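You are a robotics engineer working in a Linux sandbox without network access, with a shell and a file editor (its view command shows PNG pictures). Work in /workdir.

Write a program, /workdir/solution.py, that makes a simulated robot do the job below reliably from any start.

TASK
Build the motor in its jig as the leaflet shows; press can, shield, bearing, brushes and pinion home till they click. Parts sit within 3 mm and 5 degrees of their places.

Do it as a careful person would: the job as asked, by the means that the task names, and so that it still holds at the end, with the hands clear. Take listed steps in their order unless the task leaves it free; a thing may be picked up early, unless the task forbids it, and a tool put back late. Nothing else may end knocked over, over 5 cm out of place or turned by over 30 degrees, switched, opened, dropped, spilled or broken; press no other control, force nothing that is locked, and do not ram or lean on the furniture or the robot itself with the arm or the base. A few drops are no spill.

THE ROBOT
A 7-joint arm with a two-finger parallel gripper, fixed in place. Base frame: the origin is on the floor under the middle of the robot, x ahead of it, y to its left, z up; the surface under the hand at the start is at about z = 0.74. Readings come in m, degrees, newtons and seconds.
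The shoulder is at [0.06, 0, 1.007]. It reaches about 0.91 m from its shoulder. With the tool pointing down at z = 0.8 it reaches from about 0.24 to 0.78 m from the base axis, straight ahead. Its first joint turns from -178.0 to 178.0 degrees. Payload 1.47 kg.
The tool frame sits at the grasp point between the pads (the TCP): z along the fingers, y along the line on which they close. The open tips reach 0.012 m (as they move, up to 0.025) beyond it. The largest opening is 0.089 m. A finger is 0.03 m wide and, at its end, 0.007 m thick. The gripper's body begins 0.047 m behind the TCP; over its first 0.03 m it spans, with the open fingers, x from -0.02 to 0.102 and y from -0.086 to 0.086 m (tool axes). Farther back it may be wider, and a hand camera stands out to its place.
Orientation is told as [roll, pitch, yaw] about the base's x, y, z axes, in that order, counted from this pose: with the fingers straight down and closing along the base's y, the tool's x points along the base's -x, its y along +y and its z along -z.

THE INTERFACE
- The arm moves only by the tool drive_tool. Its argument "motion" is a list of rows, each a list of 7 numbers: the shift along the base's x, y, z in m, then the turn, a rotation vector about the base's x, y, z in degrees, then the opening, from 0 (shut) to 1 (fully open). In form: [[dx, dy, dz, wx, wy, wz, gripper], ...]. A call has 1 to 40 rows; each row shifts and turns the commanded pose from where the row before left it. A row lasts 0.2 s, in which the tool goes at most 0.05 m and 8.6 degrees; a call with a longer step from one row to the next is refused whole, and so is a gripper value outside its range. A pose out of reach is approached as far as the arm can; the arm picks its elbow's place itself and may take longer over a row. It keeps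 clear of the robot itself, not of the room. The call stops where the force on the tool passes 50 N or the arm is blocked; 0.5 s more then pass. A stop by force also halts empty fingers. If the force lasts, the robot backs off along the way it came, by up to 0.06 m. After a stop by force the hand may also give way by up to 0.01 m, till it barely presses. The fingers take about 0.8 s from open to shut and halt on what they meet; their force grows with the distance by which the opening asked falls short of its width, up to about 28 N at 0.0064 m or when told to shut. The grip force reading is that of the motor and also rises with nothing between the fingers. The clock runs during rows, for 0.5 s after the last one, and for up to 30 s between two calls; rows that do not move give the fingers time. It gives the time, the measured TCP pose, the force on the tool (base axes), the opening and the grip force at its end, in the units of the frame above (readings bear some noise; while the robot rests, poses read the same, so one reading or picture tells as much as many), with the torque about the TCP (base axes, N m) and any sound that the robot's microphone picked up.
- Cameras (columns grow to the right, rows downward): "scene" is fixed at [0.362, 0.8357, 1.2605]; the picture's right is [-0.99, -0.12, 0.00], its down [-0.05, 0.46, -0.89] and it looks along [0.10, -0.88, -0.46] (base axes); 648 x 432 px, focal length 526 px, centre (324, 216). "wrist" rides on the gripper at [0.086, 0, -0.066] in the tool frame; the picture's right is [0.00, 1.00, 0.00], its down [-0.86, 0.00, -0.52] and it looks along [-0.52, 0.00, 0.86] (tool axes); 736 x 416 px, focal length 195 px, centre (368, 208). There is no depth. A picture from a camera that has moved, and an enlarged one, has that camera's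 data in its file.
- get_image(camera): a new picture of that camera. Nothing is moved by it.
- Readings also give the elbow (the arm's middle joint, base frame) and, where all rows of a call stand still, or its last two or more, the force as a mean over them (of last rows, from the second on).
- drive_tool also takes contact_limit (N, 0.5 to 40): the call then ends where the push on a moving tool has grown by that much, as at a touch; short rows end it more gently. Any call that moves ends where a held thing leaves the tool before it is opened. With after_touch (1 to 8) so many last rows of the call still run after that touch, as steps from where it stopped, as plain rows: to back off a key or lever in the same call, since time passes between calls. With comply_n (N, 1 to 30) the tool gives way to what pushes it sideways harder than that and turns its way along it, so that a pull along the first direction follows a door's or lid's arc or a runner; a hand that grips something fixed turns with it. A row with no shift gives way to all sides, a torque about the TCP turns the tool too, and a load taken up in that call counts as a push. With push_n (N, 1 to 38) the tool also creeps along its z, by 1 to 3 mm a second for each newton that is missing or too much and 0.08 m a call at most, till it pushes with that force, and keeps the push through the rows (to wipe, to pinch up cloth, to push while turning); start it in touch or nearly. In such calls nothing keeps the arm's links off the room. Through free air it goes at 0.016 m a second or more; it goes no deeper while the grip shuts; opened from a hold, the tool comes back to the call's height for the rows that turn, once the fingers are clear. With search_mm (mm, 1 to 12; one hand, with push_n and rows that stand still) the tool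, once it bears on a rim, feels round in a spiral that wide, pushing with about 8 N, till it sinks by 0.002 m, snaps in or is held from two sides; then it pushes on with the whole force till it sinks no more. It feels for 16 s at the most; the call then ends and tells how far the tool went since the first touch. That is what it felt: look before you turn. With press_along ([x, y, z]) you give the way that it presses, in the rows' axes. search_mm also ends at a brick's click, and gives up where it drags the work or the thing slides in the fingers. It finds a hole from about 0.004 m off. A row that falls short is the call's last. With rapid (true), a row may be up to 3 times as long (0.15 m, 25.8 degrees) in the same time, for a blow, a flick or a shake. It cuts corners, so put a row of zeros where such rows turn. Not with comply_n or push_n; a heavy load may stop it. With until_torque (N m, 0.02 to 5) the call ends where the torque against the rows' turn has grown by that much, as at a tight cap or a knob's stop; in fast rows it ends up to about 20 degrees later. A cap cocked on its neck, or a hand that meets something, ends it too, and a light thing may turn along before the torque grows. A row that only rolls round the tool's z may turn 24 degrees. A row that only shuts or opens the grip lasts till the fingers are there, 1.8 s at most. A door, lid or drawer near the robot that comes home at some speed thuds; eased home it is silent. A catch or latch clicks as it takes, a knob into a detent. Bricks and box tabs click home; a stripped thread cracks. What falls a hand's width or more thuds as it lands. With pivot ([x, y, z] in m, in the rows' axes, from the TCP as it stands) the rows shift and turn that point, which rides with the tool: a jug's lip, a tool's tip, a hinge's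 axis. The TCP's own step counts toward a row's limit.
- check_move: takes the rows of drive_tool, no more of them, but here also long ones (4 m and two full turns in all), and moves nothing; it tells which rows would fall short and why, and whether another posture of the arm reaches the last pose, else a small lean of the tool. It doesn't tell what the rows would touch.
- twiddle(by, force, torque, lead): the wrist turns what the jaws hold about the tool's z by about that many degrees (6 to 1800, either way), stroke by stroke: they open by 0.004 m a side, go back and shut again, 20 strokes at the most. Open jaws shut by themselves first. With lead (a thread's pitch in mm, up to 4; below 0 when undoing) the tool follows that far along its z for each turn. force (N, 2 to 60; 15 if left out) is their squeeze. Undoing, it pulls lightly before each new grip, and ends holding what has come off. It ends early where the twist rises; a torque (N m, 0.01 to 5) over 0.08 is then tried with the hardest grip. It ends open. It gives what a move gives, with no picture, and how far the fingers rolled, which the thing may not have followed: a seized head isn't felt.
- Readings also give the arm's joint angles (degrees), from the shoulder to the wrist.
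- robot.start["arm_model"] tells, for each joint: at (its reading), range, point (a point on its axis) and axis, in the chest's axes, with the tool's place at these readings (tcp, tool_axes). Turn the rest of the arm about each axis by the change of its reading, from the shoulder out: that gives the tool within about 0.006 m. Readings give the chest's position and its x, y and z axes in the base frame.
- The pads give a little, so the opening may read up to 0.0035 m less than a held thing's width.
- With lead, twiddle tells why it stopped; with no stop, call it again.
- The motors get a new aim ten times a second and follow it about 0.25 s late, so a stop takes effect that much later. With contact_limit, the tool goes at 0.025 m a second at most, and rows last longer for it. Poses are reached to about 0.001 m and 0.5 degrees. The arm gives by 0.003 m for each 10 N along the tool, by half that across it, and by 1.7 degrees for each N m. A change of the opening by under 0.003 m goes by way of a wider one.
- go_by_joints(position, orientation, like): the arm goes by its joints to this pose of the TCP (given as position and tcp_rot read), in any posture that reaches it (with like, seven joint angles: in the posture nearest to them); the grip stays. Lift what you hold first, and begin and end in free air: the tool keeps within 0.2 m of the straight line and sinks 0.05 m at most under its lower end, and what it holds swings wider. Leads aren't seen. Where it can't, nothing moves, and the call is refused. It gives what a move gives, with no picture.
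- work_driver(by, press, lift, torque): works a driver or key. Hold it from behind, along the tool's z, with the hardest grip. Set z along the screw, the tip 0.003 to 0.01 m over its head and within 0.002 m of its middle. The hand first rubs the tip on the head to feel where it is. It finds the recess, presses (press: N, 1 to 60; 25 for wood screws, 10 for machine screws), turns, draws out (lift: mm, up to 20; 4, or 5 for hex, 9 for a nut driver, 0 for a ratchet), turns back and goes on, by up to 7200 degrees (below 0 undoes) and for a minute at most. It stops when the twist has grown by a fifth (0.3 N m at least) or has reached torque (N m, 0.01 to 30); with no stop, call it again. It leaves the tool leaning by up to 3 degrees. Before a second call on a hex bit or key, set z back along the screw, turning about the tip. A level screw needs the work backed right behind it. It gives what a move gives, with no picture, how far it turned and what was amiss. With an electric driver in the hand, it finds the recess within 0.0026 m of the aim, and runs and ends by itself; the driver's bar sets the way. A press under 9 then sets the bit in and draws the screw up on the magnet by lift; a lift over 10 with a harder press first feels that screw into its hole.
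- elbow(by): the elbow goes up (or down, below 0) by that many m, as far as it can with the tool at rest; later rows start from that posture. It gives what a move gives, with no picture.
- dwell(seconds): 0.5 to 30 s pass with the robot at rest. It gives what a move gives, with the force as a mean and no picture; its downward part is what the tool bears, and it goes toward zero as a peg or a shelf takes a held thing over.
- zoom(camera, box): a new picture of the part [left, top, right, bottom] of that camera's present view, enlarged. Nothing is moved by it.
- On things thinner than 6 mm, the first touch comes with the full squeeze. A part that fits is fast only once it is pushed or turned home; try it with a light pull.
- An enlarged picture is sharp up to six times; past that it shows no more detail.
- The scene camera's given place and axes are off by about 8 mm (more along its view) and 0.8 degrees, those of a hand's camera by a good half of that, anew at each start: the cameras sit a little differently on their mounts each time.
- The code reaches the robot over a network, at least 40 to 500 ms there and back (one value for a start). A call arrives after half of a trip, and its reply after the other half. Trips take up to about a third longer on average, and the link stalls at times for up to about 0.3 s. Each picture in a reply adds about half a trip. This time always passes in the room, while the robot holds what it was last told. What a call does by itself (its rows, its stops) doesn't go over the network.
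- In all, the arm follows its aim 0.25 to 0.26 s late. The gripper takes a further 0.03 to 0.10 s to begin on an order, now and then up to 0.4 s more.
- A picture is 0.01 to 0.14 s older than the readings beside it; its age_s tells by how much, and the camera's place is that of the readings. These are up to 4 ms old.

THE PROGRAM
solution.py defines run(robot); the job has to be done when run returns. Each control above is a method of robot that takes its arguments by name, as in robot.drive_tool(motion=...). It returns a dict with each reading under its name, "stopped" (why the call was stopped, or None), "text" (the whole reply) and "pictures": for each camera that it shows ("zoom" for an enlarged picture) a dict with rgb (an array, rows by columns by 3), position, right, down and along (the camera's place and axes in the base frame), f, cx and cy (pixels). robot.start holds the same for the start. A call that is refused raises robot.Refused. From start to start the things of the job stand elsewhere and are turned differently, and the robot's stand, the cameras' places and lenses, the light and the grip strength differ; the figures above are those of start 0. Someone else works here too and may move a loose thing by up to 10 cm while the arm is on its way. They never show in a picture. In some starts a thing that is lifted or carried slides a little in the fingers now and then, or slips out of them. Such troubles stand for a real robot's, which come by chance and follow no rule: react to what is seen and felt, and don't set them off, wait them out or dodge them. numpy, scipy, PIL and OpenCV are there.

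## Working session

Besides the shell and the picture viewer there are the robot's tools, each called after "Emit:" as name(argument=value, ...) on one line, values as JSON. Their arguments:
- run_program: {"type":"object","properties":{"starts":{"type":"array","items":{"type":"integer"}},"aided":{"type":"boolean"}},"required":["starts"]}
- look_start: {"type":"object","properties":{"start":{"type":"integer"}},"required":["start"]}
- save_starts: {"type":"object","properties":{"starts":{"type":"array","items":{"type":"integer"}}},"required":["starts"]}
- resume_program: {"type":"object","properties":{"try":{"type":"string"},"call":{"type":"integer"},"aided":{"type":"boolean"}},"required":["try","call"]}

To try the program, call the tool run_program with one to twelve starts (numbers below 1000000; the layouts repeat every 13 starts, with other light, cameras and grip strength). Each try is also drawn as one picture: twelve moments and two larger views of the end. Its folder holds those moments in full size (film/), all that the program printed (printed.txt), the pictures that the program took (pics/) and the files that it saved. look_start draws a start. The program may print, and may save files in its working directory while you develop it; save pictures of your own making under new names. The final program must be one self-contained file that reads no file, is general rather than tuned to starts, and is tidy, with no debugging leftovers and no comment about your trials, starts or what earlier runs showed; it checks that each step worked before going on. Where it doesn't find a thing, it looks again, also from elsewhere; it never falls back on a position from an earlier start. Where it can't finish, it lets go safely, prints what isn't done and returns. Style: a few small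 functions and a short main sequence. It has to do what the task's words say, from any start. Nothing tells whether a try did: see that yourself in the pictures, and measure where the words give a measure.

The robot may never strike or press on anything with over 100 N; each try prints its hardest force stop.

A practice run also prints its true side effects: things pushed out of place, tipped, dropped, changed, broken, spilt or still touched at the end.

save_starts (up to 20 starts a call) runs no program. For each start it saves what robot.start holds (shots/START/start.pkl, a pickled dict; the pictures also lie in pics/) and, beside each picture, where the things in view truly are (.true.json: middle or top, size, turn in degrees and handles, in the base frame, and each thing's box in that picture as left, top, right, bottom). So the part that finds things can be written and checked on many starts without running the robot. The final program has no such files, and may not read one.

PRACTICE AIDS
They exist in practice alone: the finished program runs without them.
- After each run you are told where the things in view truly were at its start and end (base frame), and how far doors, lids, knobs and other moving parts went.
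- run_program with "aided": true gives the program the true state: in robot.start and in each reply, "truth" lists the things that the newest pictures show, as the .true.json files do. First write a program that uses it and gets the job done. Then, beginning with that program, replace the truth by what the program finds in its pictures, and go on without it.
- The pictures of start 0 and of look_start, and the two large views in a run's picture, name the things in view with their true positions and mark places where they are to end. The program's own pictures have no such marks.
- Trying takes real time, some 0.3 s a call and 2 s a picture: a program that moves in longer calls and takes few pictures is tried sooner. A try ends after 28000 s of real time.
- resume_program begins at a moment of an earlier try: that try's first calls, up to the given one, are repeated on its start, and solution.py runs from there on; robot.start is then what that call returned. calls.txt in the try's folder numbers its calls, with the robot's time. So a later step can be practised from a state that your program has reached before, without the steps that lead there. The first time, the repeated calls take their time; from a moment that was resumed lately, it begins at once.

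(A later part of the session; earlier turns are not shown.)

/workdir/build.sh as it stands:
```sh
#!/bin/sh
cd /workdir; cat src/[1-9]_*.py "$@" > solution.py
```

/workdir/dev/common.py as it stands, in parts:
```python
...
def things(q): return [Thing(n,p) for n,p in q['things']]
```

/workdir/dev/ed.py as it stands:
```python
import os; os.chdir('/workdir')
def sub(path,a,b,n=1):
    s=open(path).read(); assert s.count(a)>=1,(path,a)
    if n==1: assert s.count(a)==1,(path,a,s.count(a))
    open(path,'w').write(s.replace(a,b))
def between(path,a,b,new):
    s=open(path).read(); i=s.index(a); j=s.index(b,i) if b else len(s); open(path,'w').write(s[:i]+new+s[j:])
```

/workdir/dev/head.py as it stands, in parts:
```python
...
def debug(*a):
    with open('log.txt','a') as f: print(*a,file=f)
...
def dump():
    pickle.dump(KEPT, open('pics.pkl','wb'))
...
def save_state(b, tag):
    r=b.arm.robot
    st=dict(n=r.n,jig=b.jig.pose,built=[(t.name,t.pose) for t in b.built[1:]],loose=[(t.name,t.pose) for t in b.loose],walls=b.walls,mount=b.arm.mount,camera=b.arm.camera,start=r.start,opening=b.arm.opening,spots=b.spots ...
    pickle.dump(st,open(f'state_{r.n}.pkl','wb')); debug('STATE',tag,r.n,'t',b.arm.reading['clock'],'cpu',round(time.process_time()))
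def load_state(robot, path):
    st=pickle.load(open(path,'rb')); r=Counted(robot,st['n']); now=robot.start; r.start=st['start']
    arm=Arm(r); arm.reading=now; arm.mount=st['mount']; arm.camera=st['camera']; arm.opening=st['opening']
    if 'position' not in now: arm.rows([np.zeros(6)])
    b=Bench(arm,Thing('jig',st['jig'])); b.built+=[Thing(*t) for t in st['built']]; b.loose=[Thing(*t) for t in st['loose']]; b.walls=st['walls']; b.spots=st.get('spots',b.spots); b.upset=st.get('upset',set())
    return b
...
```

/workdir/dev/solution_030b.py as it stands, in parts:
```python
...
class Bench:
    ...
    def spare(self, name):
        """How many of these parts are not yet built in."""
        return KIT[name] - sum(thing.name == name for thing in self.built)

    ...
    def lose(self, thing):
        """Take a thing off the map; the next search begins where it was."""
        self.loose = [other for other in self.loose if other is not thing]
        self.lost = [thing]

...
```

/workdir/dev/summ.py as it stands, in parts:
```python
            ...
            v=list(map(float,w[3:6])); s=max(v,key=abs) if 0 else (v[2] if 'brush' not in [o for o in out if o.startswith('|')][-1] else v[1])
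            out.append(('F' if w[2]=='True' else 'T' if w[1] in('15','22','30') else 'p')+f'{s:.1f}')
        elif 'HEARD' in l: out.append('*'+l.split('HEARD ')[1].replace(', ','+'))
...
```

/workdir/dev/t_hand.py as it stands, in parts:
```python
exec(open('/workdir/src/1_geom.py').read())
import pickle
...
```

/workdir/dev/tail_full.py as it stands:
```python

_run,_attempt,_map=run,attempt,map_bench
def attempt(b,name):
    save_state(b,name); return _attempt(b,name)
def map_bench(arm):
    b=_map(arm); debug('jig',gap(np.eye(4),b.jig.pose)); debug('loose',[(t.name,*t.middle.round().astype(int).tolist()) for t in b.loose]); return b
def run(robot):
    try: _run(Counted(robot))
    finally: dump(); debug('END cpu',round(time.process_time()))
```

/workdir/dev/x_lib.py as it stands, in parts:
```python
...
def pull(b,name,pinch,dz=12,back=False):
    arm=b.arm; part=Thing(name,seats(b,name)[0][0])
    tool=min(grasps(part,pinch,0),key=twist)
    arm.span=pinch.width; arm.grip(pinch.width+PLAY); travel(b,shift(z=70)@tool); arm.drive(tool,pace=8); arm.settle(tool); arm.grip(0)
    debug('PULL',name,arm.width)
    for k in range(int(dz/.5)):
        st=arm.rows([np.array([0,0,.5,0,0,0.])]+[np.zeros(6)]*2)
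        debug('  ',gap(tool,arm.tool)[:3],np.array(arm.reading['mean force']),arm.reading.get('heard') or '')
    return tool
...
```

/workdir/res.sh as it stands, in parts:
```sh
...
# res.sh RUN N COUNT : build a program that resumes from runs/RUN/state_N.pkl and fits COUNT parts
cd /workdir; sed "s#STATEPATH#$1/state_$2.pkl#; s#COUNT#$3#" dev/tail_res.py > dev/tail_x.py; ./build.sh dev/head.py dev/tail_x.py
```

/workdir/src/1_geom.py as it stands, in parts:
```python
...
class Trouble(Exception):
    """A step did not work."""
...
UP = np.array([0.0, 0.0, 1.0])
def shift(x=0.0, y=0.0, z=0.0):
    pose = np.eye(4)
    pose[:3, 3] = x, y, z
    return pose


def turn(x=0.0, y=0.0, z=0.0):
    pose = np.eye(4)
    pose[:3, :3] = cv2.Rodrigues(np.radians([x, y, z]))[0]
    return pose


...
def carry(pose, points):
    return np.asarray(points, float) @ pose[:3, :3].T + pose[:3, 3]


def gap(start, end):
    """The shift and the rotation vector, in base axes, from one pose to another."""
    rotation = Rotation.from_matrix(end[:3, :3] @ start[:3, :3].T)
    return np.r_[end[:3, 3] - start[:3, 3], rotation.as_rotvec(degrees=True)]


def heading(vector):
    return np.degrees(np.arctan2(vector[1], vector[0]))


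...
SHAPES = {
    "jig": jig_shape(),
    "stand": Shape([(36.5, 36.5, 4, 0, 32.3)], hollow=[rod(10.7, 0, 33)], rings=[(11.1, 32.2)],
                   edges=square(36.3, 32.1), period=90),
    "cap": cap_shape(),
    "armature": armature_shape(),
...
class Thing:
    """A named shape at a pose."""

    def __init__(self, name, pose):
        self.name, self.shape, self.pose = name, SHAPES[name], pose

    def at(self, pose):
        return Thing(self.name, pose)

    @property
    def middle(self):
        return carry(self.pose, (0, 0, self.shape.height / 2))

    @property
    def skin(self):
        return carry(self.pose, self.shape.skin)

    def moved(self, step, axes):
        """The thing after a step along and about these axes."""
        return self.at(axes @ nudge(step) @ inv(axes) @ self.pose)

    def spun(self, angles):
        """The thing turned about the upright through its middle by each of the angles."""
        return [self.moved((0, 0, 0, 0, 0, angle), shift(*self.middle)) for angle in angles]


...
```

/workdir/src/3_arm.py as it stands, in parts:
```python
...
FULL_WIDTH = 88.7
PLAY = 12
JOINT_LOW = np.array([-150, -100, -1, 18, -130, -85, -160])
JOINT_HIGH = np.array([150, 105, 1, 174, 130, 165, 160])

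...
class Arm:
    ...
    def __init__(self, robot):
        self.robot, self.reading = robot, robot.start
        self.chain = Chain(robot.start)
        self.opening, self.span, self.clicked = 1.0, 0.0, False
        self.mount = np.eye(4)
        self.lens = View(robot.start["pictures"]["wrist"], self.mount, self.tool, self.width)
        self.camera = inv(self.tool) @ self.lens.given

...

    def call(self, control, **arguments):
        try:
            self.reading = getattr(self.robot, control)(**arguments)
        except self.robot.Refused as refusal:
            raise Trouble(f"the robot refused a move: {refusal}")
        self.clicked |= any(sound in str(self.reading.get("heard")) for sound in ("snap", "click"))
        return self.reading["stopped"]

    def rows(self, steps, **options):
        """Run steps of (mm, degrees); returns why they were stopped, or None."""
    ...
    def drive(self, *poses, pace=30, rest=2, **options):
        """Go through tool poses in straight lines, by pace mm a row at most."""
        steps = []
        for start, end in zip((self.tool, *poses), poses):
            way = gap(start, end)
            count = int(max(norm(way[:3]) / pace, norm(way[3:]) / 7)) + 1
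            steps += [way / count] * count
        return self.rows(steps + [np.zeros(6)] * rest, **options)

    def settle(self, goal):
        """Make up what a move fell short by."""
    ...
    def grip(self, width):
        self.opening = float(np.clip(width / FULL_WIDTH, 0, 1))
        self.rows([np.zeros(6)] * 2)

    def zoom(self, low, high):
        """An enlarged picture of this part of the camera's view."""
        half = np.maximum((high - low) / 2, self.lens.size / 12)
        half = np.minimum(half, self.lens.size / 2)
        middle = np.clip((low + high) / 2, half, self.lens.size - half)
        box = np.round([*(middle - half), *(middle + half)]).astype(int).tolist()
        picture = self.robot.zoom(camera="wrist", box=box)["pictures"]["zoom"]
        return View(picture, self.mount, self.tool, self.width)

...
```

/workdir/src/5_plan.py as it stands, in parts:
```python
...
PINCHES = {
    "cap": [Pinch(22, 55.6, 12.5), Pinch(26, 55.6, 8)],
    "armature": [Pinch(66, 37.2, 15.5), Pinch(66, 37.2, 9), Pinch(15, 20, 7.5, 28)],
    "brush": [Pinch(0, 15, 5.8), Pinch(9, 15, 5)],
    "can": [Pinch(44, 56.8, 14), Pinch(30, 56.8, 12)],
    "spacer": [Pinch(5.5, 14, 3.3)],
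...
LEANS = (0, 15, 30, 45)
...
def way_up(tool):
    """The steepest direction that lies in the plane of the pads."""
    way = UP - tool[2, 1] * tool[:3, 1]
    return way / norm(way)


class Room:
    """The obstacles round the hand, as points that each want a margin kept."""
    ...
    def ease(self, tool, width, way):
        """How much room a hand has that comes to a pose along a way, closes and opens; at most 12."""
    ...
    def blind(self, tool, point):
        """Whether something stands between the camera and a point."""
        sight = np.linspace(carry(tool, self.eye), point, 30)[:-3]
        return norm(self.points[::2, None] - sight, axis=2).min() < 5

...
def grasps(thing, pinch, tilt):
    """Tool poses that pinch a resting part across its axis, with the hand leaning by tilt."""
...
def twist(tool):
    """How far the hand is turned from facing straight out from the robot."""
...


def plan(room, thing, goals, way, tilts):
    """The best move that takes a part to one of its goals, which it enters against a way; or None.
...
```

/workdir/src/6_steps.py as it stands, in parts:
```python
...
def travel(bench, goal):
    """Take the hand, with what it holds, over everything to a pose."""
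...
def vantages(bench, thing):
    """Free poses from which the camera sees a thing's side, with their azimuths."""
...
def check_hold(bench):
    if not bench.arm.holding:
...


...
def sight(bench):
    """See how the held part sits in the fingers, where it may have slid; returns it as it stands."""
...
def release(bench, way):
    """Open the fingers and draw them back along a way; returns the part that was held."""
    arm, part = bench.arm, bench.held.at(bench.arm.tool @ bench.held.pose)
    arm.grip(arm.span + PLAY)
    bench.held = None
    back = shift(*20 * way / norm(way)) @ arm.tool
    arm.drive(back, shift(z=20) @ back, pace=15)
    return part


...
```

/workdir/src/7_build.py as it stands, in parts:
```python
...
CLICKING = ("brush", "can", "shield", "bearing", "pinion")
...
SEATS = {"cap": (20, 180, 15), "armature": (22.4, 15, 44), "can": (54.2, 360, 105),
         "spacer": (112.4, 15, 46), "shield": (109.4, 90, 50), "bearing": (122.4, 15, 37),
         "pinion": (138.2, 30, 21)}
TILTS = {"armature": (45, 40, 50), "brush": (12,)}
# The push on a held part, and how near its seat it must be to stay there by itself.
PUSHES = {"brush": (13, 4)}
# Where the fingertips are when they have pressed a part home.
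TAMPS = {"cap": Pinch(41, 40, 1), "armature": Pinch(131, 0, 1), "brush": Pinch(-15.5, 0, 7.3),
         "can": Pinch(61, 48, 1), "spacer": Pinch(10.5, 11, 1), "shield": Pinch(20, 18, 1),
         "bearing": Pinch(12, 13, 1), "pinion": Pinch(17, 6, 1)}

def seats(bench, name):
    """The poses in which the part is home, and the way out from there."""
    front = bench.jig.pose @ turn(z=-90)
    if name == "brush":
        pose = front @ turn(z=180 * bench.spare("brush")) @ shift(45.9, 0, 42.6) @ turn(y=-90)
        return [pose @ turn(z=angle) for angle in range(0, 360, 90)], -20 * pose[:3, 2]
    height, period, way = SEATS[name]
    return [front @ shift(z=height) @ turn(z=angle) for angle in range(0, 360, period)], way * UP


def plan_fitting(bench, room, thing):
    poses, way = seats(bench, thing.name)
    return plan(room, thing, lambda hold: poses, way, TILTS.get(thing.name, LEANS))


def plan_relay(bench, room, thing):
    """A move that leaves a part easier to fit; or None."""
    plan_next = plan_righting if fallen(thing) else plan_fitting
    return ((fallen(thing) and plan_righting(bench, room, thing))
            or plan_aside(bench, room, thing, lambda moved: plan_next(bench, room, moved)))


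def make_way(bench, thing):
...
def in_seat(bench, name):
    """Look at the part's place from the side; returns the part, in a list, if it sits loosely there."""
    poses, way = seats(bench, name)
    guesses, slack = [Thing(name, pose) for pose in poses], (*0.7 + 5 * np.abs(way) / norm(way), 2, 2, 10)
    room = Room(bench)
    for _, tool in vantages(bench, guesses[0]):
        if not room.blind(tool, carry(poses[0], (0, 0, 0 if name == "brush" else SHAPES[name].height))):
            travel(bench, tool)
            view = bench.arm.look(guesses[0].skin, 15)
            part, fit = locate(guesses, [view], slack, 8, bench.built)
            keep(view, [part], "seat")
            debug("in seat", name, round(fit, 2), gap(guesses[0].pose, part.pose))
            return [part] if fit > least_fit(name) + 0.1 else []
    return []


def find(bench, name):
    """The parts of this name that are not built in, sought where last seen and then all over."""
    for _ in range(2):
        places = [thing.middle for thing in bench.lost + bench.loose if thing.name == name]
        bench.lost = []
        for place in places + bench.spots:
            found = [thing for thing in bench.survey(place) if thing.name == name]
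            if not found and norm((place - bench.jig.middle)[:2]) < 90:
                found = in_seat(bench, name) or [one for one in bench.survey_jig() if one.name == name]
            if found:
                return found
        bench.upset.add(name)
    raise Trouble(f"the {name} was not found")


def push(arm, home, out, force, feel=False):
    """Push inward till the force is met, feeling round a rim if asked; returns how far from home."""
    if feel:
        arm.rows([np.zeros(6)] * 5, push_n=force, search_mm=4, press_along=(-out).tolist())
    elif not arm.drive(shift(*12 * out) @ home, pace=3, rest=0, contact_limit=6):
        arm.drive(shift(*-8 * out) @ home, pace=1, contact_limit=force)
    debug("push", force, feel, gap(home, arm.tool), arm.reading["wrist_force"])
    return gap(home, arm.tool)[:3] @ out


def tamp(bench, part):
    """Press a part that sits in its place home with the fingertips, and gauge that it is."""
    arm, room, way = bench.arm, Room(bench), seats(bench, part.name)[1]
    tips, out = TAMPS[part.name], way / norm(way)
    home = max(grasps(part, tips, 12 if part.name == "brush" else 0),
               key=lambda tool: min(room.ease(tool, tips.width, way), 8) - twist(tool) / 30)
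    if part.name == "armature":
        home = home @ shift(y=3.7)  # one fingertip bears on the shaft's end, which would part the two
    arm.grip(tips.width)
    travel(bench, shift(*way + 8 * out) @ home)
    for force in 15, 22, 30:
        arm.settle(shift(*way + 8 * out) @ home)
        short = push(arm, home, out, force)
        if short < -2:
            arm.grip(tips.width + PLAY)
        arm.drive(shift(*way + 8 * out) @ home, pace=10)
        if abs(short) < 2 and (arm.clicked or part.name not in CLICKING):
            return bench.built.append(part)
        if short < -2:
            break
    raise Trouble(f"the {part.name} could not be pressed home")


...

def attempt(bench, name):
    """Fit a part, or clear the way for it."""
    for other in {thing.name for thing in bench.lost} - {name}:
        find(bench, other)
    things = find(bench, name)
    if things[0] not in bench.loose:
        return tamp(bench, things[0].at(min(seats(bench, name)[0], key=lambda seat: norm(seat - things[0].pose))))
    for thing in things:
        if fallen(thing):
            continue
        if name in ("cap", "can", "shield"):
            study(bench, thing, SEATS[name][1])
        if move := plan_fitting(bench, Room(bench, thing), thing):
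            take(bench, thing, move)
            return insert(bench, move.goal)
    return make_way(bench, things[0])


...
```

```bash
cd /workdir && cp -r src dev/src_ctx4 && python3 - <<'E'
exec(open('/workdir/dev/ed.py').read())
A='src/3_arm.py'
sub(A,'self.opening, self.span, self.clicked = 1.0, 0.0, False','self.opening, self.span = 1.0, 0.0\n        self.clicked, self.joints = False, 0')
sub(A,'''    @property
    def holding(self):''','''    @property
    def force(self):
        return np.array(self.reading.get("mean force") or self.reading["wrist_force"])

    @property
    def holding(self):''')
sub(A,'''    def call(self, control, **arguments):
        try:
            self.reading = getattr(self.robot, control)(**arguments)
        except self.robot.Refused as refusal:
            raise Trouble(f"the robot refused a move: {refusal}")
        self.clicked |= any(sound in str(self.reading.get("heard")) for sound in ("snap", "click"))
        return self.reading["stopped"]
''','''    def ask(self, control, **arguments):
        """Call the robot and listen: a snap is a joint made, a pop one that has come apart."""
        try:
            reply = getattr(self.robot, control)(**arguments)
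        except self.robot.Refused as refusal:
            raise Trouble(f"the robot refused: {refusal}")
        heard = str(reply.get("heard"))
        snaps = heard.count("snap") + heard.count("click")
        self.clicked |= snaps > 0
        self.joints += snaps - heard.count("pop")
        return reply

    def call(self, control, **arguments):
        self.reading = self.ask(control, **arguments)
        return self.reading["stopped"]
''')
sub(A,'self.robot.zoom(camera="wrist", box=box)','self.ask("zoom", camera="wrist", box=box)')
sub(A,'PLAY = 12\n','PLAY = 12\nSTILL = np.zeros(6)\n')
sub(A,'steps + [np.zeros(6)] * rest','steps + [STILL] * rest')
sub(A,'self.rows([np.zeros(6)] * 2)','self.rows([STILL] * 2)')
B='src/7_build.py'
sub(B,'''# The push on a held part, and how near its seat it must be to stay there by itself.
PUSHES = {"brush": (13, 4)}
''','''# How hard a part is pushed; a harder push on top of the motor can pry the can off the cap.
PUSHES = {"cap": 10, "armature": 6, "brush": 15, "can": 10, "spacer": 4, "shield": 7, "bearing": 7,
          "pinion": 7}
''')
between(B,'def seats(','def plan_relay','''def seats(bench, name):
    """The poses in which the next part of this name is home."""
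    front = bench.jig.pose @ turn(z=-90)
    if name == "brush":
        pose = front @ turn(z=180 * bench.spare("brush")) @ shift(45.9, 0, 42.6) @ turn(y=-90)
        return [Thing(name, pose @ turn(z=angle)) for angle in range(0, 360, 90)]
    height, period, _ = SEATS[name]
    return [Thing(name, front @ shift(z=height) @ turn(z=angle)) for angle in range(0, 360, period)]


def way_out(part):
    """The shift that takes a seated part clear of the motor."""
    return -20 * part.pose[:3, 2] if part.name == "brush" else SEATS[part.name][2] * UP


def plan_fitting(bench, room, thing):
    parts = seats(bench, thing.name)
    poses = [part.pose for part in parts]
    return plan(room, thing, lambda hold: poses, way_out(parts[0]), TILTS.get(thing.name, LEANS))


''')
between(B,'    poses, way = seats(bench, name)\n    guesses','            travel(bench, tool)','''    guesses, room = seats(bench, name), Room(bench)
    slack = (*0.7 + 5 * np.abs(unit(way_out(guesses[0]))), 2, 2, 10)
    end = carry(guesses[0].pose, (0, 0, 0 if name == "brush" else SHAPES[name].height))
    for _, tool in vantages(bench, guesses[0]):
        if not room.blind(tool, end):
''')
between(B,'def push(','def attempt(','''def push(arm, home, out, limit):
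    """Creep inward, giving way sideways, till a click or a push of limit N; returns how far from home."""
    touch = np.inf
    for _ in range(70):
        short, force = gap(home, arm.tool)[:3] @ out, arm.force
        debug("   step", gap(home, arm.tool)[:3], force)
        if arm.clicked or force @ out > limit or short < -3:
            break
        if 4 < short < touch - 2:
            arm.rows([np.r_[-out, 0, 0, 0]] * int(short - 3), contact_limit=2.5)
            touch = gap(home, arm.tool)[:3] @ out
        else:
            aside = force - (force @ out) * out
            arm.rows([np.r_[0.12 * aside - 0.6 * out, 0, 0, 0], STILL, STILL])
    debug("push", limit, False, gap(home, arm.tool), force)
    arm.rows([np.r_[0.3 * max(force @ out, 0) * out, 0, 0, 0], STILL, STILL])
    return short


def hand_on(bench, part, pinch):
    """The roomiest tool pose for a pinch on a seated part."""
    room, way = Room(bench, part), way_out(part)
    return max(grasps(part, pinch, 12 if part.name == "brush" else 0),
               key=lambda tool: min(room.ease(tool, pinch.width, way), 8) - twist(tool) / 30)


def is_home(arm, part, short):
    return abs(short) < 2 and (arm.clicked or part.name not in CLICKING)


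def tamp(bench, part):
    """Press a part that sits in its place home with the fingertips, and gauge that it is."""
    arm, tips, out = bench.arm, TAMPS[part.name], unit(way_out(part))
    home = hand_on(bench, part, tips)
    if part.name == "armature":
        home = home @ shift(y=3.7)  # one fingertip bears on the shaft's end, which would part the two
    clear = shift(*way_out(part) + 8 * out) @ home
    arm.grip(tips.width)
    travel(bench, clear)
    for effort in 1, 1.5, 2.2:
        arm.settle(clear)
        clicked, arm.clicked = arm.clicked, False
        debug("tamp")
        short = push(arm, home, out, effort * PUSHES[part.name])
        arm.clicked |= clicked
        if short < -2:
            arm.grip(tips.width + PLAY)
        arm.drive(clear, pace=10)
        if is_home(arm, part, short):
            return bench.built.append(part)
        if short < -2:
            break
    raise Trouble(f"the {part.name} could not be pressed home")


def insert(bench, part):
    """Take the held part to its seat and press it home."""
    arm, held, way = bench.arm, bench.held, way_out(part)
    limit, engaged = PUSHES[part.name], 4 if part.name == "brush" else 7
    travel(bench, shift(*way + 15 * UP) @ part.pose @ inv(held.pose))
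    for _ in range(3):
        sight(bench)
        home = part.pose @ inv(held.pose)
        arm.drive(shift(*way) @ home)
        arm.settle(shift(*way) @ home)
        debug("hover", gap(shift(*way) @ home, arm.tool))
        for on_rim in False, True, True:
            if on_rim:
                arm.rows([STILL] * 5, push_n=limit, search_mm=4, press_along=(-unit(way)).tolist())
                debug("push", limit, True, gap(home, arm.tool), arm.force)
            short = push(arm, home, unit(way), limit)
            check_hold(bench)
            if short < engaged or arm.clicked:
                release(bench, way)
                if is_home(arm, part, short):
                    return bench.built.append(part)
                bench.lose(part)
                return tamp(bench, part)
        arm.drive(shift(*way) @ home, pace=3, contact_limit=8)
    raise Trouble(f"the {part.name} does not go in")


def mend(bench):
    """Where a joint has come apart, grip and press the clicked parts in turn till it is made again."""
    arm, parts = bench.arm, [part for part in bench.built if part.name in CLICKING]
    for part in sorted(parts, key=lambda part: part.name == "brush") * 2:
        if arm.joints >= len(parts):
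            return
        pinch = PINCHES[part.name][0]
        home = hand_on(bench, part, pinch)
        clear = shift(*75 * way_up(home)) @ home
        arm.grip(pinch.width + PLAY)
        travel(bench, clear)
        arm.settle(clear)
        debug("mend", part.name, arm.joints)
        if not arm.drive(home, pace=3, contact_limit=5):
            arm.clicked = False
            arm.grip(0)
            push(arm, home, unit(way_out(part)), PUSHES[part.name])
            arm.grip(pinch.width + PLAY)
        arm.drive(clear, pace=10)
    if arm.joints < len(parts):
        raise Trouble("a joint has come apart and does not click again")


''')
sub(B,'''        return tamp(bench, things[0].at(min(seats(bench, name)[0], key=lambda seat: norm(seat - things[0].pose))))''',
'''        return tamp(bench, min(seats(bench, name), key=lambda seat: norm(seat.pose - things[0].pose)))''')
sub(B,'return insert(bench, move.goal)','return insert(bench, thing.at(move.goal))')
sub(B,'''            bench.lost = []
            return
''','''            bench.lost = []
            return mend(bench)
''')
sub('src/1_geom.py','def heading(','def unit(vector):\n    return vector / norm(vector)\n\n\ndef heading(')
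sub('src/5_plan.py','''    way = UP - tool[2, 1] * tool[:3, 1]
    return way / norm(way)''','''    return unit(UP - tool[2, 1] * tool[:3, 1])''')
sub('src/6_steps.py','''    back = shift(*20 * way / norm(way)) @ arm.tool''','''    back = shift(*20 * unit(way)) @ arm.tool''')
H='dev/head.py'
sub(H,"spots=b.spots,upset=b.upset)","spots=b.spots,upset=b.upset,joints=b.arm.joints)")
sub(H,"    return b\ndef F","    arm.joints=st.get('joints',sum(t.name in CLICKING for t in b.built))\n    return b\ndef F")
E
sed -i "s/seats(b,name)\[0\]\[0\]/seats(b,name)[0].pose/" dev/x_lib.py
grep -n 'seats(' src/*.py; ./res.sh 030_start27 49 9
```

```text
src/7_build.py:21:def seats(bench, name):
src/7_build.py:37:    parts = seats(bench, thing.name)
src/7_build.py:71:    guesses, room = seats(bench, name), Room(bench)
src/7_build.py:211:        return tamp(bench, min(seats(bench, name), key=lambda seat: norm(seat.pose - things[0].pose)))
```

Emit:
resume_program(try="030_start27", call=49)

```text
start 27: the program ran to its end; ended at 630 s after 312 calls; force stops 0; side effects: none; picture: runs/038_start27/film.png
truly, at the start (base frame, m): brush end cap middle [0.457, 0.281, 0.76], turned -123.0 degrees; wound armature middle [0.662, 0.245, 0.759], turned -165.0 degrees; brass spacer middle [0.506, -0.155, 0.745], turned 3.0 degrees; motor can middle [0.425, 0.067, 0.77], turned 136.0 degrees; front shield middle [0.675, 0.088, 0.749], turned -140.0 degrees; front bearing middle [0.381, 0.174, 0.745], turned -145.0 degrees; brush cartridge middle [0.607, 0.007, 0.747], turned 13.0 degrees; brush cartridge middle [0.586, -0.087, 0.747], turned -2.0 degrees; motor pinion middle [0.547, 0.045, 0.748], turned 100.0 degrees
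truly, at the end (base frame, m): brush end cap middle [0.54, 0.15, 0.78], turned 90.0 degrees; wound armature middle [0.54, 0.15, 0.827], turned -172.0 degrees; motor can middle [0.54, 0.15, 0.824], turned -90.0 degrees; front shield middle [0.54, 0.15, 0.859], turned -90.0 degrees; front bearing middle [0.54, 0.15, 0.868], turned -39.0 degrees; brush cartridge middle [0.54, 0.181, 0.783], turned 180.0 degrees; brush cartridge middle [0.54, 0.118, 0.783], turned 0.0 degrees; motor pinion middle [0.54, 0.15, 0.886], turned 58.0 degrees; armature stand middle [0.54, 0.385, 0.756], turned -90.0 degrees; leaflet middle [0.899, 0.017, 0.873], turned -86.0 degrees
the armature is no longer where it was
```

```bash
cd /workdir && grep -v '  id\|tilts\|confirm\|study\|sight\|^grip' $(ls -d runs/* | tail -1)/log.txt | sed 's/stopped in row.*//' | tr -s ' ' | cut -c1-100
```

```text
STATE cap 49 t 71.1 cpu 0
hover [-0.45 -0.01 0.73 -0.32 0.21 -0.29]
 step [-0.45 -0.01 15.73] [ 0.01 0.16 -2.64]
 step [-0.55 0.29 3.53] [ 0.1 -0.2 -2.3]
 step [-0.45 0.29 2.83] [-0.35 0.22 -2.46]
 step [-0.55 0.29 2.83] [ 0.14 0.11 -2.33]
 step [-0.45 0.39 1.83] [ 0.09 0.22 -2.77]
 step [-0.55 0.29 1.03] [-0.29 0.23 -2.68]
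 step [-0.55 0.29 1.13] [ 0.36 0.65 -2.79]
 step [-0.85 0.19 0.23] [ 0.27 0.44 -3.13]
 step [-0.75 0.19 -0.07] [-0.05 0.16 -1.46]
 step [-0.75 0.19 -0.07] [-0.1 -0.13 -0.66]
 step [-0.75 0.19 -0.07] [-1.15 -0.71 2.07]
 step [-0.75 0.19 -0.07] [-1.11 -0.28 2.52]
 step [-0.65 0.19 -0.07] [-1.96 -0.89 4.26]
 step [-0.65 0.19 -0.07] [-1.86 -0.76 4.24]
 step [-0.75 0.19 -0.07] [-0.66 -1.19 5.49]
 step [-0.65 0.19 -0.07] [-2.98 0.4 7.93]
 step [-0.75 0.19 -0.07] [-1.01 0.24 7.21]
 step [-0.75 0.19 -0.17] [-2.25 -0.5 9.42]
 step [-0.75 0.19 -0.17] [-1.93 -0.38 8.99]
 step [-0.75 0.19 -0.17] [-3.33 -0.6 11.25]
push 10 False [-0.75 0.19 -0.17 -0.12 0.11 -0.29] [-3.33 -0.6 11.25]
STATE armature 92 t 141.3 cpu 3
TROUBLE the armature is no longer where it was [660.1 250.4 826. ]
STATE armature 99 t 152.5 cpu 3
hover [-0.4 0.18 0.25 -0.08 -0.16 -0.08]
 step [-0.4 0.18 44.25] [-0.04 0.06 -4.33]
 step [-0.6 0.48 3.55] [ 0.9 0.1 -3.2]
 step [-0.7 0.58 2.35] [ 0.04 0.05 -3.84]
 step [-0.7 0.58 2.45] [-0.04 -0.05 -3.85]
 step [-0.7 -0.02 1.75] [ 0.32 0.66 -4.16]
 step [-0.7 0.08 1.55] [ 0.11 0.19 -3.53]
 step [-0.7 0.08 0.65] [-0.03 0.13 -3.72]
 step [-0.6 -0.02 -0.05] [ 0.54 -0.04 -3.22]
 step [-0.5 -0.02 -0.15] [ 0.43 0.03 -0.94]
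 step [-0.4 -0.12 -0.15] [ 0.24 -0.17 2.25]
 step [-0.4 -0.12 -0.15] [ 0.04 -0.08 2.94]
 step [-0.4 -0.12 -0.15] [-0.16 -0.24 4.89]
 step [-0.3 -0.12 -0.15] [-0.09 -0.51 5.11]
 step [-0.3 -0.12 -0.15] [-0.78 -0.6 6.86]
push 6 False [-0.3 -0.12 -0.15 -0. 0.04 -0.05] [-0.78 -0.6 6.86]
STATE brush 132 t 214.9 cpu 6
hover [ 0.3 0.38 -0.01 0.08 -0.04 -0.11]
 step [ 0.3 -19.62 -0.01] [-0.03 0.16 0.03]
 [151] STOP 
 step [ 0.1 -12.42 -0.31] [ 0.2 0.4 -0.7]
 step [ 0.5 -11.92 -0.11] [ 0.05 -0.81 0.26]
 step [ 0.7 -11.62 -0.01] [ 0.07 -1.08 0.75]
 step [ 0.3 -11.02 0.59] [ 0.17 -1.11 2.12]
 step [ 0.3 -10.52 0.69] [ 0.05 -0.99 1.48]
 step [ 0.3 -10.42 0.89] [-0.79 -1.88 0.65]
 step [ 0.3 -9.92 0.99] [-0.81 -1.64 0.36]
 [158] STOP 
 step [ 0.3 -6.12 0.79] [-0.4 -1. 0. ]
 step [ 0.4 -6.22 0.69] [-0.76 -0.23 2.36]
 step [ 0.1 -6.12 0.89] [ 1.6 -1.97 0.69]
 step [ 0.1 -6.12 0.89] [ 1.54 -2.12 0.37]
 step [ 0.1 -6.12 0.89] [ 1.46 -3.38 0.41]
 step [ 0.1 -5.82 0.89] [ 1.11 -4.13 0.59]
 step [ 0.1 -5.72 0.89] [ 0.36 -4.4 0.73]
 step [ 0.2 -5.42 1.09] [ 0.29 -5.04 1.24]
 step [ 0.2 -5.42 1.09] [ 0.35 -5.46 1.06]
 step [ 0.4 -5.22 0.99] [-1.76 -5.97 1.81]
 step [ 0.3 -5.12 1.09] [-0.31 -6.42 1.28]
 step [ 0.3 -4.22 1.19] [ 0.04 -7.07 -0.38]
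 step [ 0.3 -4.02 1.09] [-0.71 -7.06 1.46]
 step [ 0.4 -2.42 1.09] [-1.4 -6.2 1.7]
 step [ 0.3 -2.02 1.09] [ 0.52 -5.85 -0.4 ]
 [173] HEARD snap
 step [ 0.1 -1.02 1.09] [ 0.5 -6.26 -0.79]
push 15 False [ 0.1 -1.02 1.09 -0.32 0.05 -0.29] [ 0.5 -6.26 -0.79]
STATE brush 176 t 279.1 cpu 6
hover [ 0.28 -0.15 -0.46 -0.05 -0.05 0.5 ]
 step [ 0.28 19.85 -0.46] [-0.04 0.05 -0.46]
 [193] STOP 
 step [-0.62 11.85 0.54] [0.4 0.1 2.2]
 step [-0.62 11.85 0.54] [-0.81 0.26 2.68]
 step [-0.62 11.45 0.44] [0.25 0.68 1.35]
 step [-0.62 11.45 0.44] [-0.01 0.05 2.72]
 step [-0.72 10.95 0.54] [0.94 1.61 0.14]
 step [-0.32 9.75 0.74] [-0.96 2.06 0.32]
 [199] STOP 
 step [-0.32 6.15 0.64] [-0.6 0.6 0.5]
 step [-0.32 6.15 0.64] [-0.23 -0.29 0.2 ]
 step [-0.42 6.05 0.74] [ 0.92 2.47 -0.3 ]
 step [-0.52 6.05 0.84] [ 1.79 3.76 -0.74]
 step [-0.52 5.95 0.84] [ 0.69 3.68 -0.68]
 step [-0.52 5.95 0.84] [ 0.05 4.12 -0.17]
 step [-0.52 5.65 0.94] [ 0.85 4.32 -0.58]
 step [-0.62 5.55 0.84] [0.33 5.01 0.79]
 step [-0.62 5.55 0.84] [0.29 4.63 0.42]
 step [-0.72 5.15 0.84] [1.1 5.71 0.89]
 step [-0.62 5.05 0.84] [-0.71 6.46 0.52]
 step [-0.62 5.05 0.84] [-0.22 6.29 0.75]
 step [-0.72 4.35 1.24] [ 1.03 7.29 -1.53]
 step [-0.72 4.25 1.04] [0.37 7.18 0.1 ]
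 step [-0.72 4.25 1.04] [ 0.44 7.32 -0.2 ]
 step [-0.72 3.95 1.04] [ 0.63 8.47 -0.59]
 [215] HEARD snap
 step [-0.72 1.25 1.04] [0.53 6.23 0.27]
push 15 False [-0.72 1.25 1.04 0.25 -0.05 0.6 ] [0.53 6.23 0.27]
STATE can 218 t 347.1 cpu 7
hover [ 0.24 -0.05 0. 0.06 0.24 -0.22]
 step [ 0.24 -0.05 105. ] [ 0.46 -0.07 -3.52]
 step [0.54 0.05 3.2 ] [-0.8 0.4 -3.7]
 step [0.54 0.05 3. ] [ 0.06 0.35 -3.88]
 step [0.34 0.15 2.2 ] [ 0.07 -0.1 -2.82]
 step [0.34 0.15 2.2 ] [ 0.34 -0.15 -3.22]
 step [0.54 0.15 2. ] [-0.16 -0.09 -1.17]
 step [0.34 0.15 2. ] [ 0.17 -0.13 -0.94]
 step [0.54 0.15 1.9 ] [-0.6 -0.16 1.91]
 step [0.44 0.15 1.8 ] [ 0.25 -0.14 2.46]
 [247] HEARD snap
 step [0.34 0.25 0.6 ] [-0.55 -0.17 2.75]
push 10 False [ 0.34 0.25 0.6 -0.15 -0.13 -0.22] [-0.55 -0.17 2.75]
STATE spacer 250 t 426.2 cpu 10
hover [ 0.07 -0.42 -0.03 -0.08 0.01 -0.28]
 step [ 0.07 -0.42 45.97] [ 0.24 -0.03 0.19]
 step [-0.03 -0.42 4.07] [-0.2 -0.5 0.5]
 step [ 0.07 -0.42 4.37] [ 0.12 -0.03 -0.11]
 step [-0.13 0.08 3.27] [-0.26 0.17 0.07]
 step [-0.13 0.08 3.37] [-0.15 0.17 0. ]
 step [-0.03 0.18 2.07] [ 0.14 -0.01 -0.19]
 step [-0.03 0.08 0.97] [0.1 0.07 0.34]
 step [-0.03 0.08 1.07] [-0.04 -0.18 0.3 ]
 step [-0.03 -0.12 0.07] [-0.04 -0.01 0.03]
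 step [ 0.07 -0.12 0.17] [-0.06 0.06 0.16]
 step [ 0.17 -0.12 -0.23] [ 0.13 -0.41 1.52]
 step [ 0.27 -0.02 -0.23] [-0.14 0.19 2.54]
 step [ 0.47 -0.02 -0.23] [-0.6 -0.21 4.71]
push 4 False [ 0.47 -0.02 -0.23 -0.08 -0.09 -0.28] [-0.6 -0.21 4.71]
STATE shield 282 t 483.8 cpu 11
hover [ 0.24 0.18 -0.24 -0.2 0.11 0.06]
 step [ 0.24 0.18 49.76] [-0.09 -0.14 -1.08]
 step [-0.06 -0.02 4.56] [-0.3 -0.4 -1.5]
 step [-0.36 -0.02 3.76] [ 0.26 0.12 -0.56]
 step [-0.36 -0.02 3.26] [-0.21 0.52 -0.53]
 step [-0.06 -0.12 2.96] [-0.31 0.33 -0.55]
 step [-0.16 -0.22 1.56] [-0.12 -0.1 -0.73]
 step [-0.16 -0.22 1.66] [ 0. 0.02 -0.53]
 step [ 0.04 -0.22 1.06] [0.19 0.22 0.88]
 step [-0.16 -0.12 0.96] [ 0.14 -0.18 1.92]
 step [-0.16 -0.12 0.86] [0.32 0.27 2.56]
 [308] HEARD snap
 step [-0.26 -0.12 -0.24] [-0.44 -0.13 3.3 ]
push 7 False [-0.26 -0.12 -0.24 -0.2 0.11 0.06] [-0.44 -0.13 3.3 ]
STATE bearing 311 t 542.5 cpu 13
hover [ 0.34 0.15 -0.32 0.01 0.23 -0.1 ]
 step [ 0.34 0.15 36.68] [-0.01 -0.15 -0.32]
 step [0.24 0.05 3.18] [ 0.2 -0.3 0.4]
 step [0.14 0.05 3.38] [-0.13 -0.05 -0.12]
 step [ 0.14 -0.05 1.98] [-0.09 -0.49 -0.09]
 step [0.24 0.25 1.38] [-0.22 -0.43 0.42]
 step [0.14 0.25 1.28] [ 0.02 -0.05 0.39]
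 step [0.34 0.35 1.18] [ 0.23 -0.4 2.29]
 step [0.24 0.25 1.18] [ 0.01 -0.02 2.19]
 [333] HEARD snap
 step [0.34 0.25 0.18] [-0.05 -0.33 2.66]
push 7 False [ 0.34 0.25 0.18 0.01 0.23 -0.2 ] [-0.05 -0.33 2.66]
STATE pinion 336 t 589.2 cpu 14
hover [-0.06 0.23 0.05 0.14 -0.29 0.02]
 step [-0.06 0.23 21.05] [ 0.27 0.09 -0.48]
 step [0.14 0.03 2.75] [-0.6 -0.5 -1. ]
 step [ 0.14 -0.07 1.85] [-0.21 0.2 0.08]
 step [ 0.24 -0.07 1.85] [-0.59 0.01 -0.13]
 step [ 0.24 -0.07 1.85] [-0.09 -0.37 -0.11]
 step [-0.06 -0.07 1.45] [-0.44 0.04 0.96]
 step [-0.16 -0.07 1.35] [-0.45 -0.13 2.36]
 [358] HEARD snap
 step [-0.16 0.13 0.05] [-0.52 -0.01 2.97]
push 7 False [-0.16 0.13 0.05 0.14 -0.29 0.02] [-0.52 -0.01 2.97]
END cpu 15
```

```bash
cd /workdir && python3 - <<'E'
import glob,re,numpy as np
z=[]
for f in glob.glob('/workdir/runs/030*/log.txt'):
    cur=None
    for l in open(f):
        w=l.replace('[',' ').replace(']',' ').split()
        if w and w[0]=='STATE': cur=w[1]
        if w and w[0]=='push' and cur=='brush': z.append(list(map(float,w[3:6])))
z=np.array(z); print(z.mean(0),z.std(0)); print(z[:,2])
exec(open('/workdir/dev/ed.py').read())
B='src/7_build.py'
sub(B,'''    return abs(short) < 2 and (arm.clicked or part.name not in CLICKING)''','''    return arm.clicked if part.name in CLICKING else abs(short) < 2''')
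sub(B,'''        clicked, arm.clicked = arm.clicked, False
''','')
sub(B,'''        arm.clicked |= clicked
''','')
sub(B,'''"spacer": 4, "shield": 7, "bearing": 7,
          "pinion": 7}''','''"spacer": 4, "shield": 6, "bearing": 6,
          "pinion": 6}''')
sub(B,'"can": 10,','"can": 8,')
E
cat > dev/tail_x.py <<'E'
def run(robot):
    b=load_state(robot,'/workdir/runs/030_start34/state_276.pkl'); arm=b.arm
    b.built.append(seats(b,'pinion')[0]); b.loose=[t for t in b.loose if t.name=='stand']; arm.joints=4
    try: mend(b)
    except Trouble as t: print(t)
    print('joints',arm.joints)
E
./build.sh dev/head.py dev/tail_x.py
```

```text
[-0.23076923 -0.47692308  1.26153846] [0.64719467 2.45532352 1.22447694]
[ 0.67  0.75  0.32  1.16  0.83  2.38  0.58  5.    2.32  1.    1.86  0.63
  1.5  -1.92  1.28  1.92  0.65  3.87  0.5   1.53  0.75  1.48  0.64  1.52
  0.77  0.81]
```

Emit:
resume_program(try="030_start34", call=299)

```text
start 34: the program ran to its end; ended at 911 s after 234 calls; force stops 0; side effects: dc shield is still touched; picture: runs/039_start34/film.png
truly, at the start (base frame, m): brush end cap middle [0.42, 0.236, 0.76], turned 106.0 degrees; wound armature middle [0.328, 0.356, 0.759], turned -49.0 degrees; brass spacer middle [0.647, 0.28, 0.745], turned -53.0 degrees; motor can middle [0.694, 0.141, 0.77], turned -99.0 degrees; front shield middle [0.628, -0.024, 0.749], turned -35.0 degrees; front bearing middle [0.455, 0.107, 0.745], turned -55.0 degrees; brush cartridge middle [0.381, 0.135, 0.747], turned -26.0 degrees; brush cartridge middle [0.554, 0.079, 0.747], turned -16.0 degrees; motor pinion middle [0.575, -0.102, 0.748], turned -170.0 degrees; armature stand middle [0.54, 0.435, 0.756], turned -90.0 degrees
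truly, at the end (base frame, m): brush end cap middle [0.54, 0.2, 0.78], turned 90.0 degrees; wound armature middle [0.541, 0.198, 0.827], turned -42.0 degrees; motor can middle [0.541, 0.198, 0.825], turned -85.0 degrees; front shield middle [0.541, 0.197, 0.86], turned 5.0 degrees; front bearing middle [0.541, 0.196, 0.869], turned 59.0 degrees; brush cartridge middle [0.54, 0.23, 0.783], turned -180.0 degrees; motor pinion middle [0.541, 0.196, 0.886], turned -119.0 degrees; armature stand middle [0.54, 0.435, 0.756], turned -90.0 degrees; leaflet middle [0.878, 0.07, 0.873], turned -83.0 degrees
a joint has come apart and does not click again
joints 4
```

```bash
cd /workdir && grep -v '  id\|tilts\|confirm\|study\|sight\|^grip\| step' $(ls -d runs/* | tail -1)/log.txt | sed 's/stopped in row.*//' | tr -s ' ' | cut -c1-100
```

```text
mend can 4
 [281] HEARD snap
push 8 False [ 0.02 -0.45 1.99 -0.02 -0.32 -0.04] [0.59 0.32 3.13]
mend shield 5
push 6 False [ 1.1 0.44 -0.09 0.03 -0.1 0.26] [-1.26 -0.63 6.17]
mend bearing 5
push 6 False [-0.4 0.24 -1.11 -0.07 -0.12 0.26] [-1.91 -1.84 6.01]
mend pinion 5
push 6 False [-0.19 0.05 -0.64 0.46 -0.19 -0.04] [-0.95 -0.06 6.5 ]
mend brush 5
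push 15 False [-0.34 1.97 -0.39 -0.7 0.2 -0.6 ] [ -2.69 -15.08 0.73]
 [360] HEARD pop
mend brush 4
push 15 False [-0.36 -2.59 1.41 1.2 -0.39 0.33] [-1.03 15.11 0.1 ]
mend can 4
 [400] HEARD snap
push 8 False [ 0.62 -0.05 1.39 0.12 -0.07 -0.44] [-0.64 -2.3 4.33]
mend shield 5
push 6 False [ 0.6 -0.06 -0.59 0.15 -0.17 -0.24] [-0.39 -0.88 6.3 ]
mend bearing 5
push 6 False [-0.2 -0.46 -0.41 0.05 -0.19 -0.24] [-1.61 0.94 6.51]
mend pinion 5
 [447] HEARD pop
push 6 False [-0.19 0.15 -0.64 0.05 -0.19 -0.24] [-0.91 -1.4 6.97]
mend brush 4
push 15 False [-0.34 0.07 -0.49 -0.2 0.29 -0.48] [ -1.64 -15.29 1.11]
mend brush 4
push 15 False [-0.56 0.41 2.31 1.6 0.01 0.46] [ 0.3 15.31 -1.46]
```

```bash
cd /workdir && python3 - <<'E'
exec(open('/workdir/dev/ed.py').read())
B='src/7_build.py'
sub(B,'''    for part in sorted(parts, key=lambda part: part.name == "brush") * 2:''','''    within_reach = [part for part in parts if part.name != "brush"] or parts
    for part in within_reach * 2:''')
sub(B,'shift(45.9, 0, 42.6)','shift(46.2, 0, 43.3)')
sub('dev/summ.py',"""out.append(('F' if w[2]=='True' else 'T' if w[1] in('15','22','30') else 'p')+f'{s:.1f}')""","""out.append(('F' if w[2]=='True' else 'p')+f'{s:.1f}')
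        elif w[0]=='tamp': out.append('T')
        elif w[0]=='mend': out.append('MEND:'+w[1])""")
sub('dev/tail_full.py',"    finally: dump(); debug('END cpu',round(time.process_time()))","    finally: dump(); debug('END cpu',round(time.process_time()))")
E
./build.sh dev/head.py dev/tail_full.py
```

```text
(no output)
```

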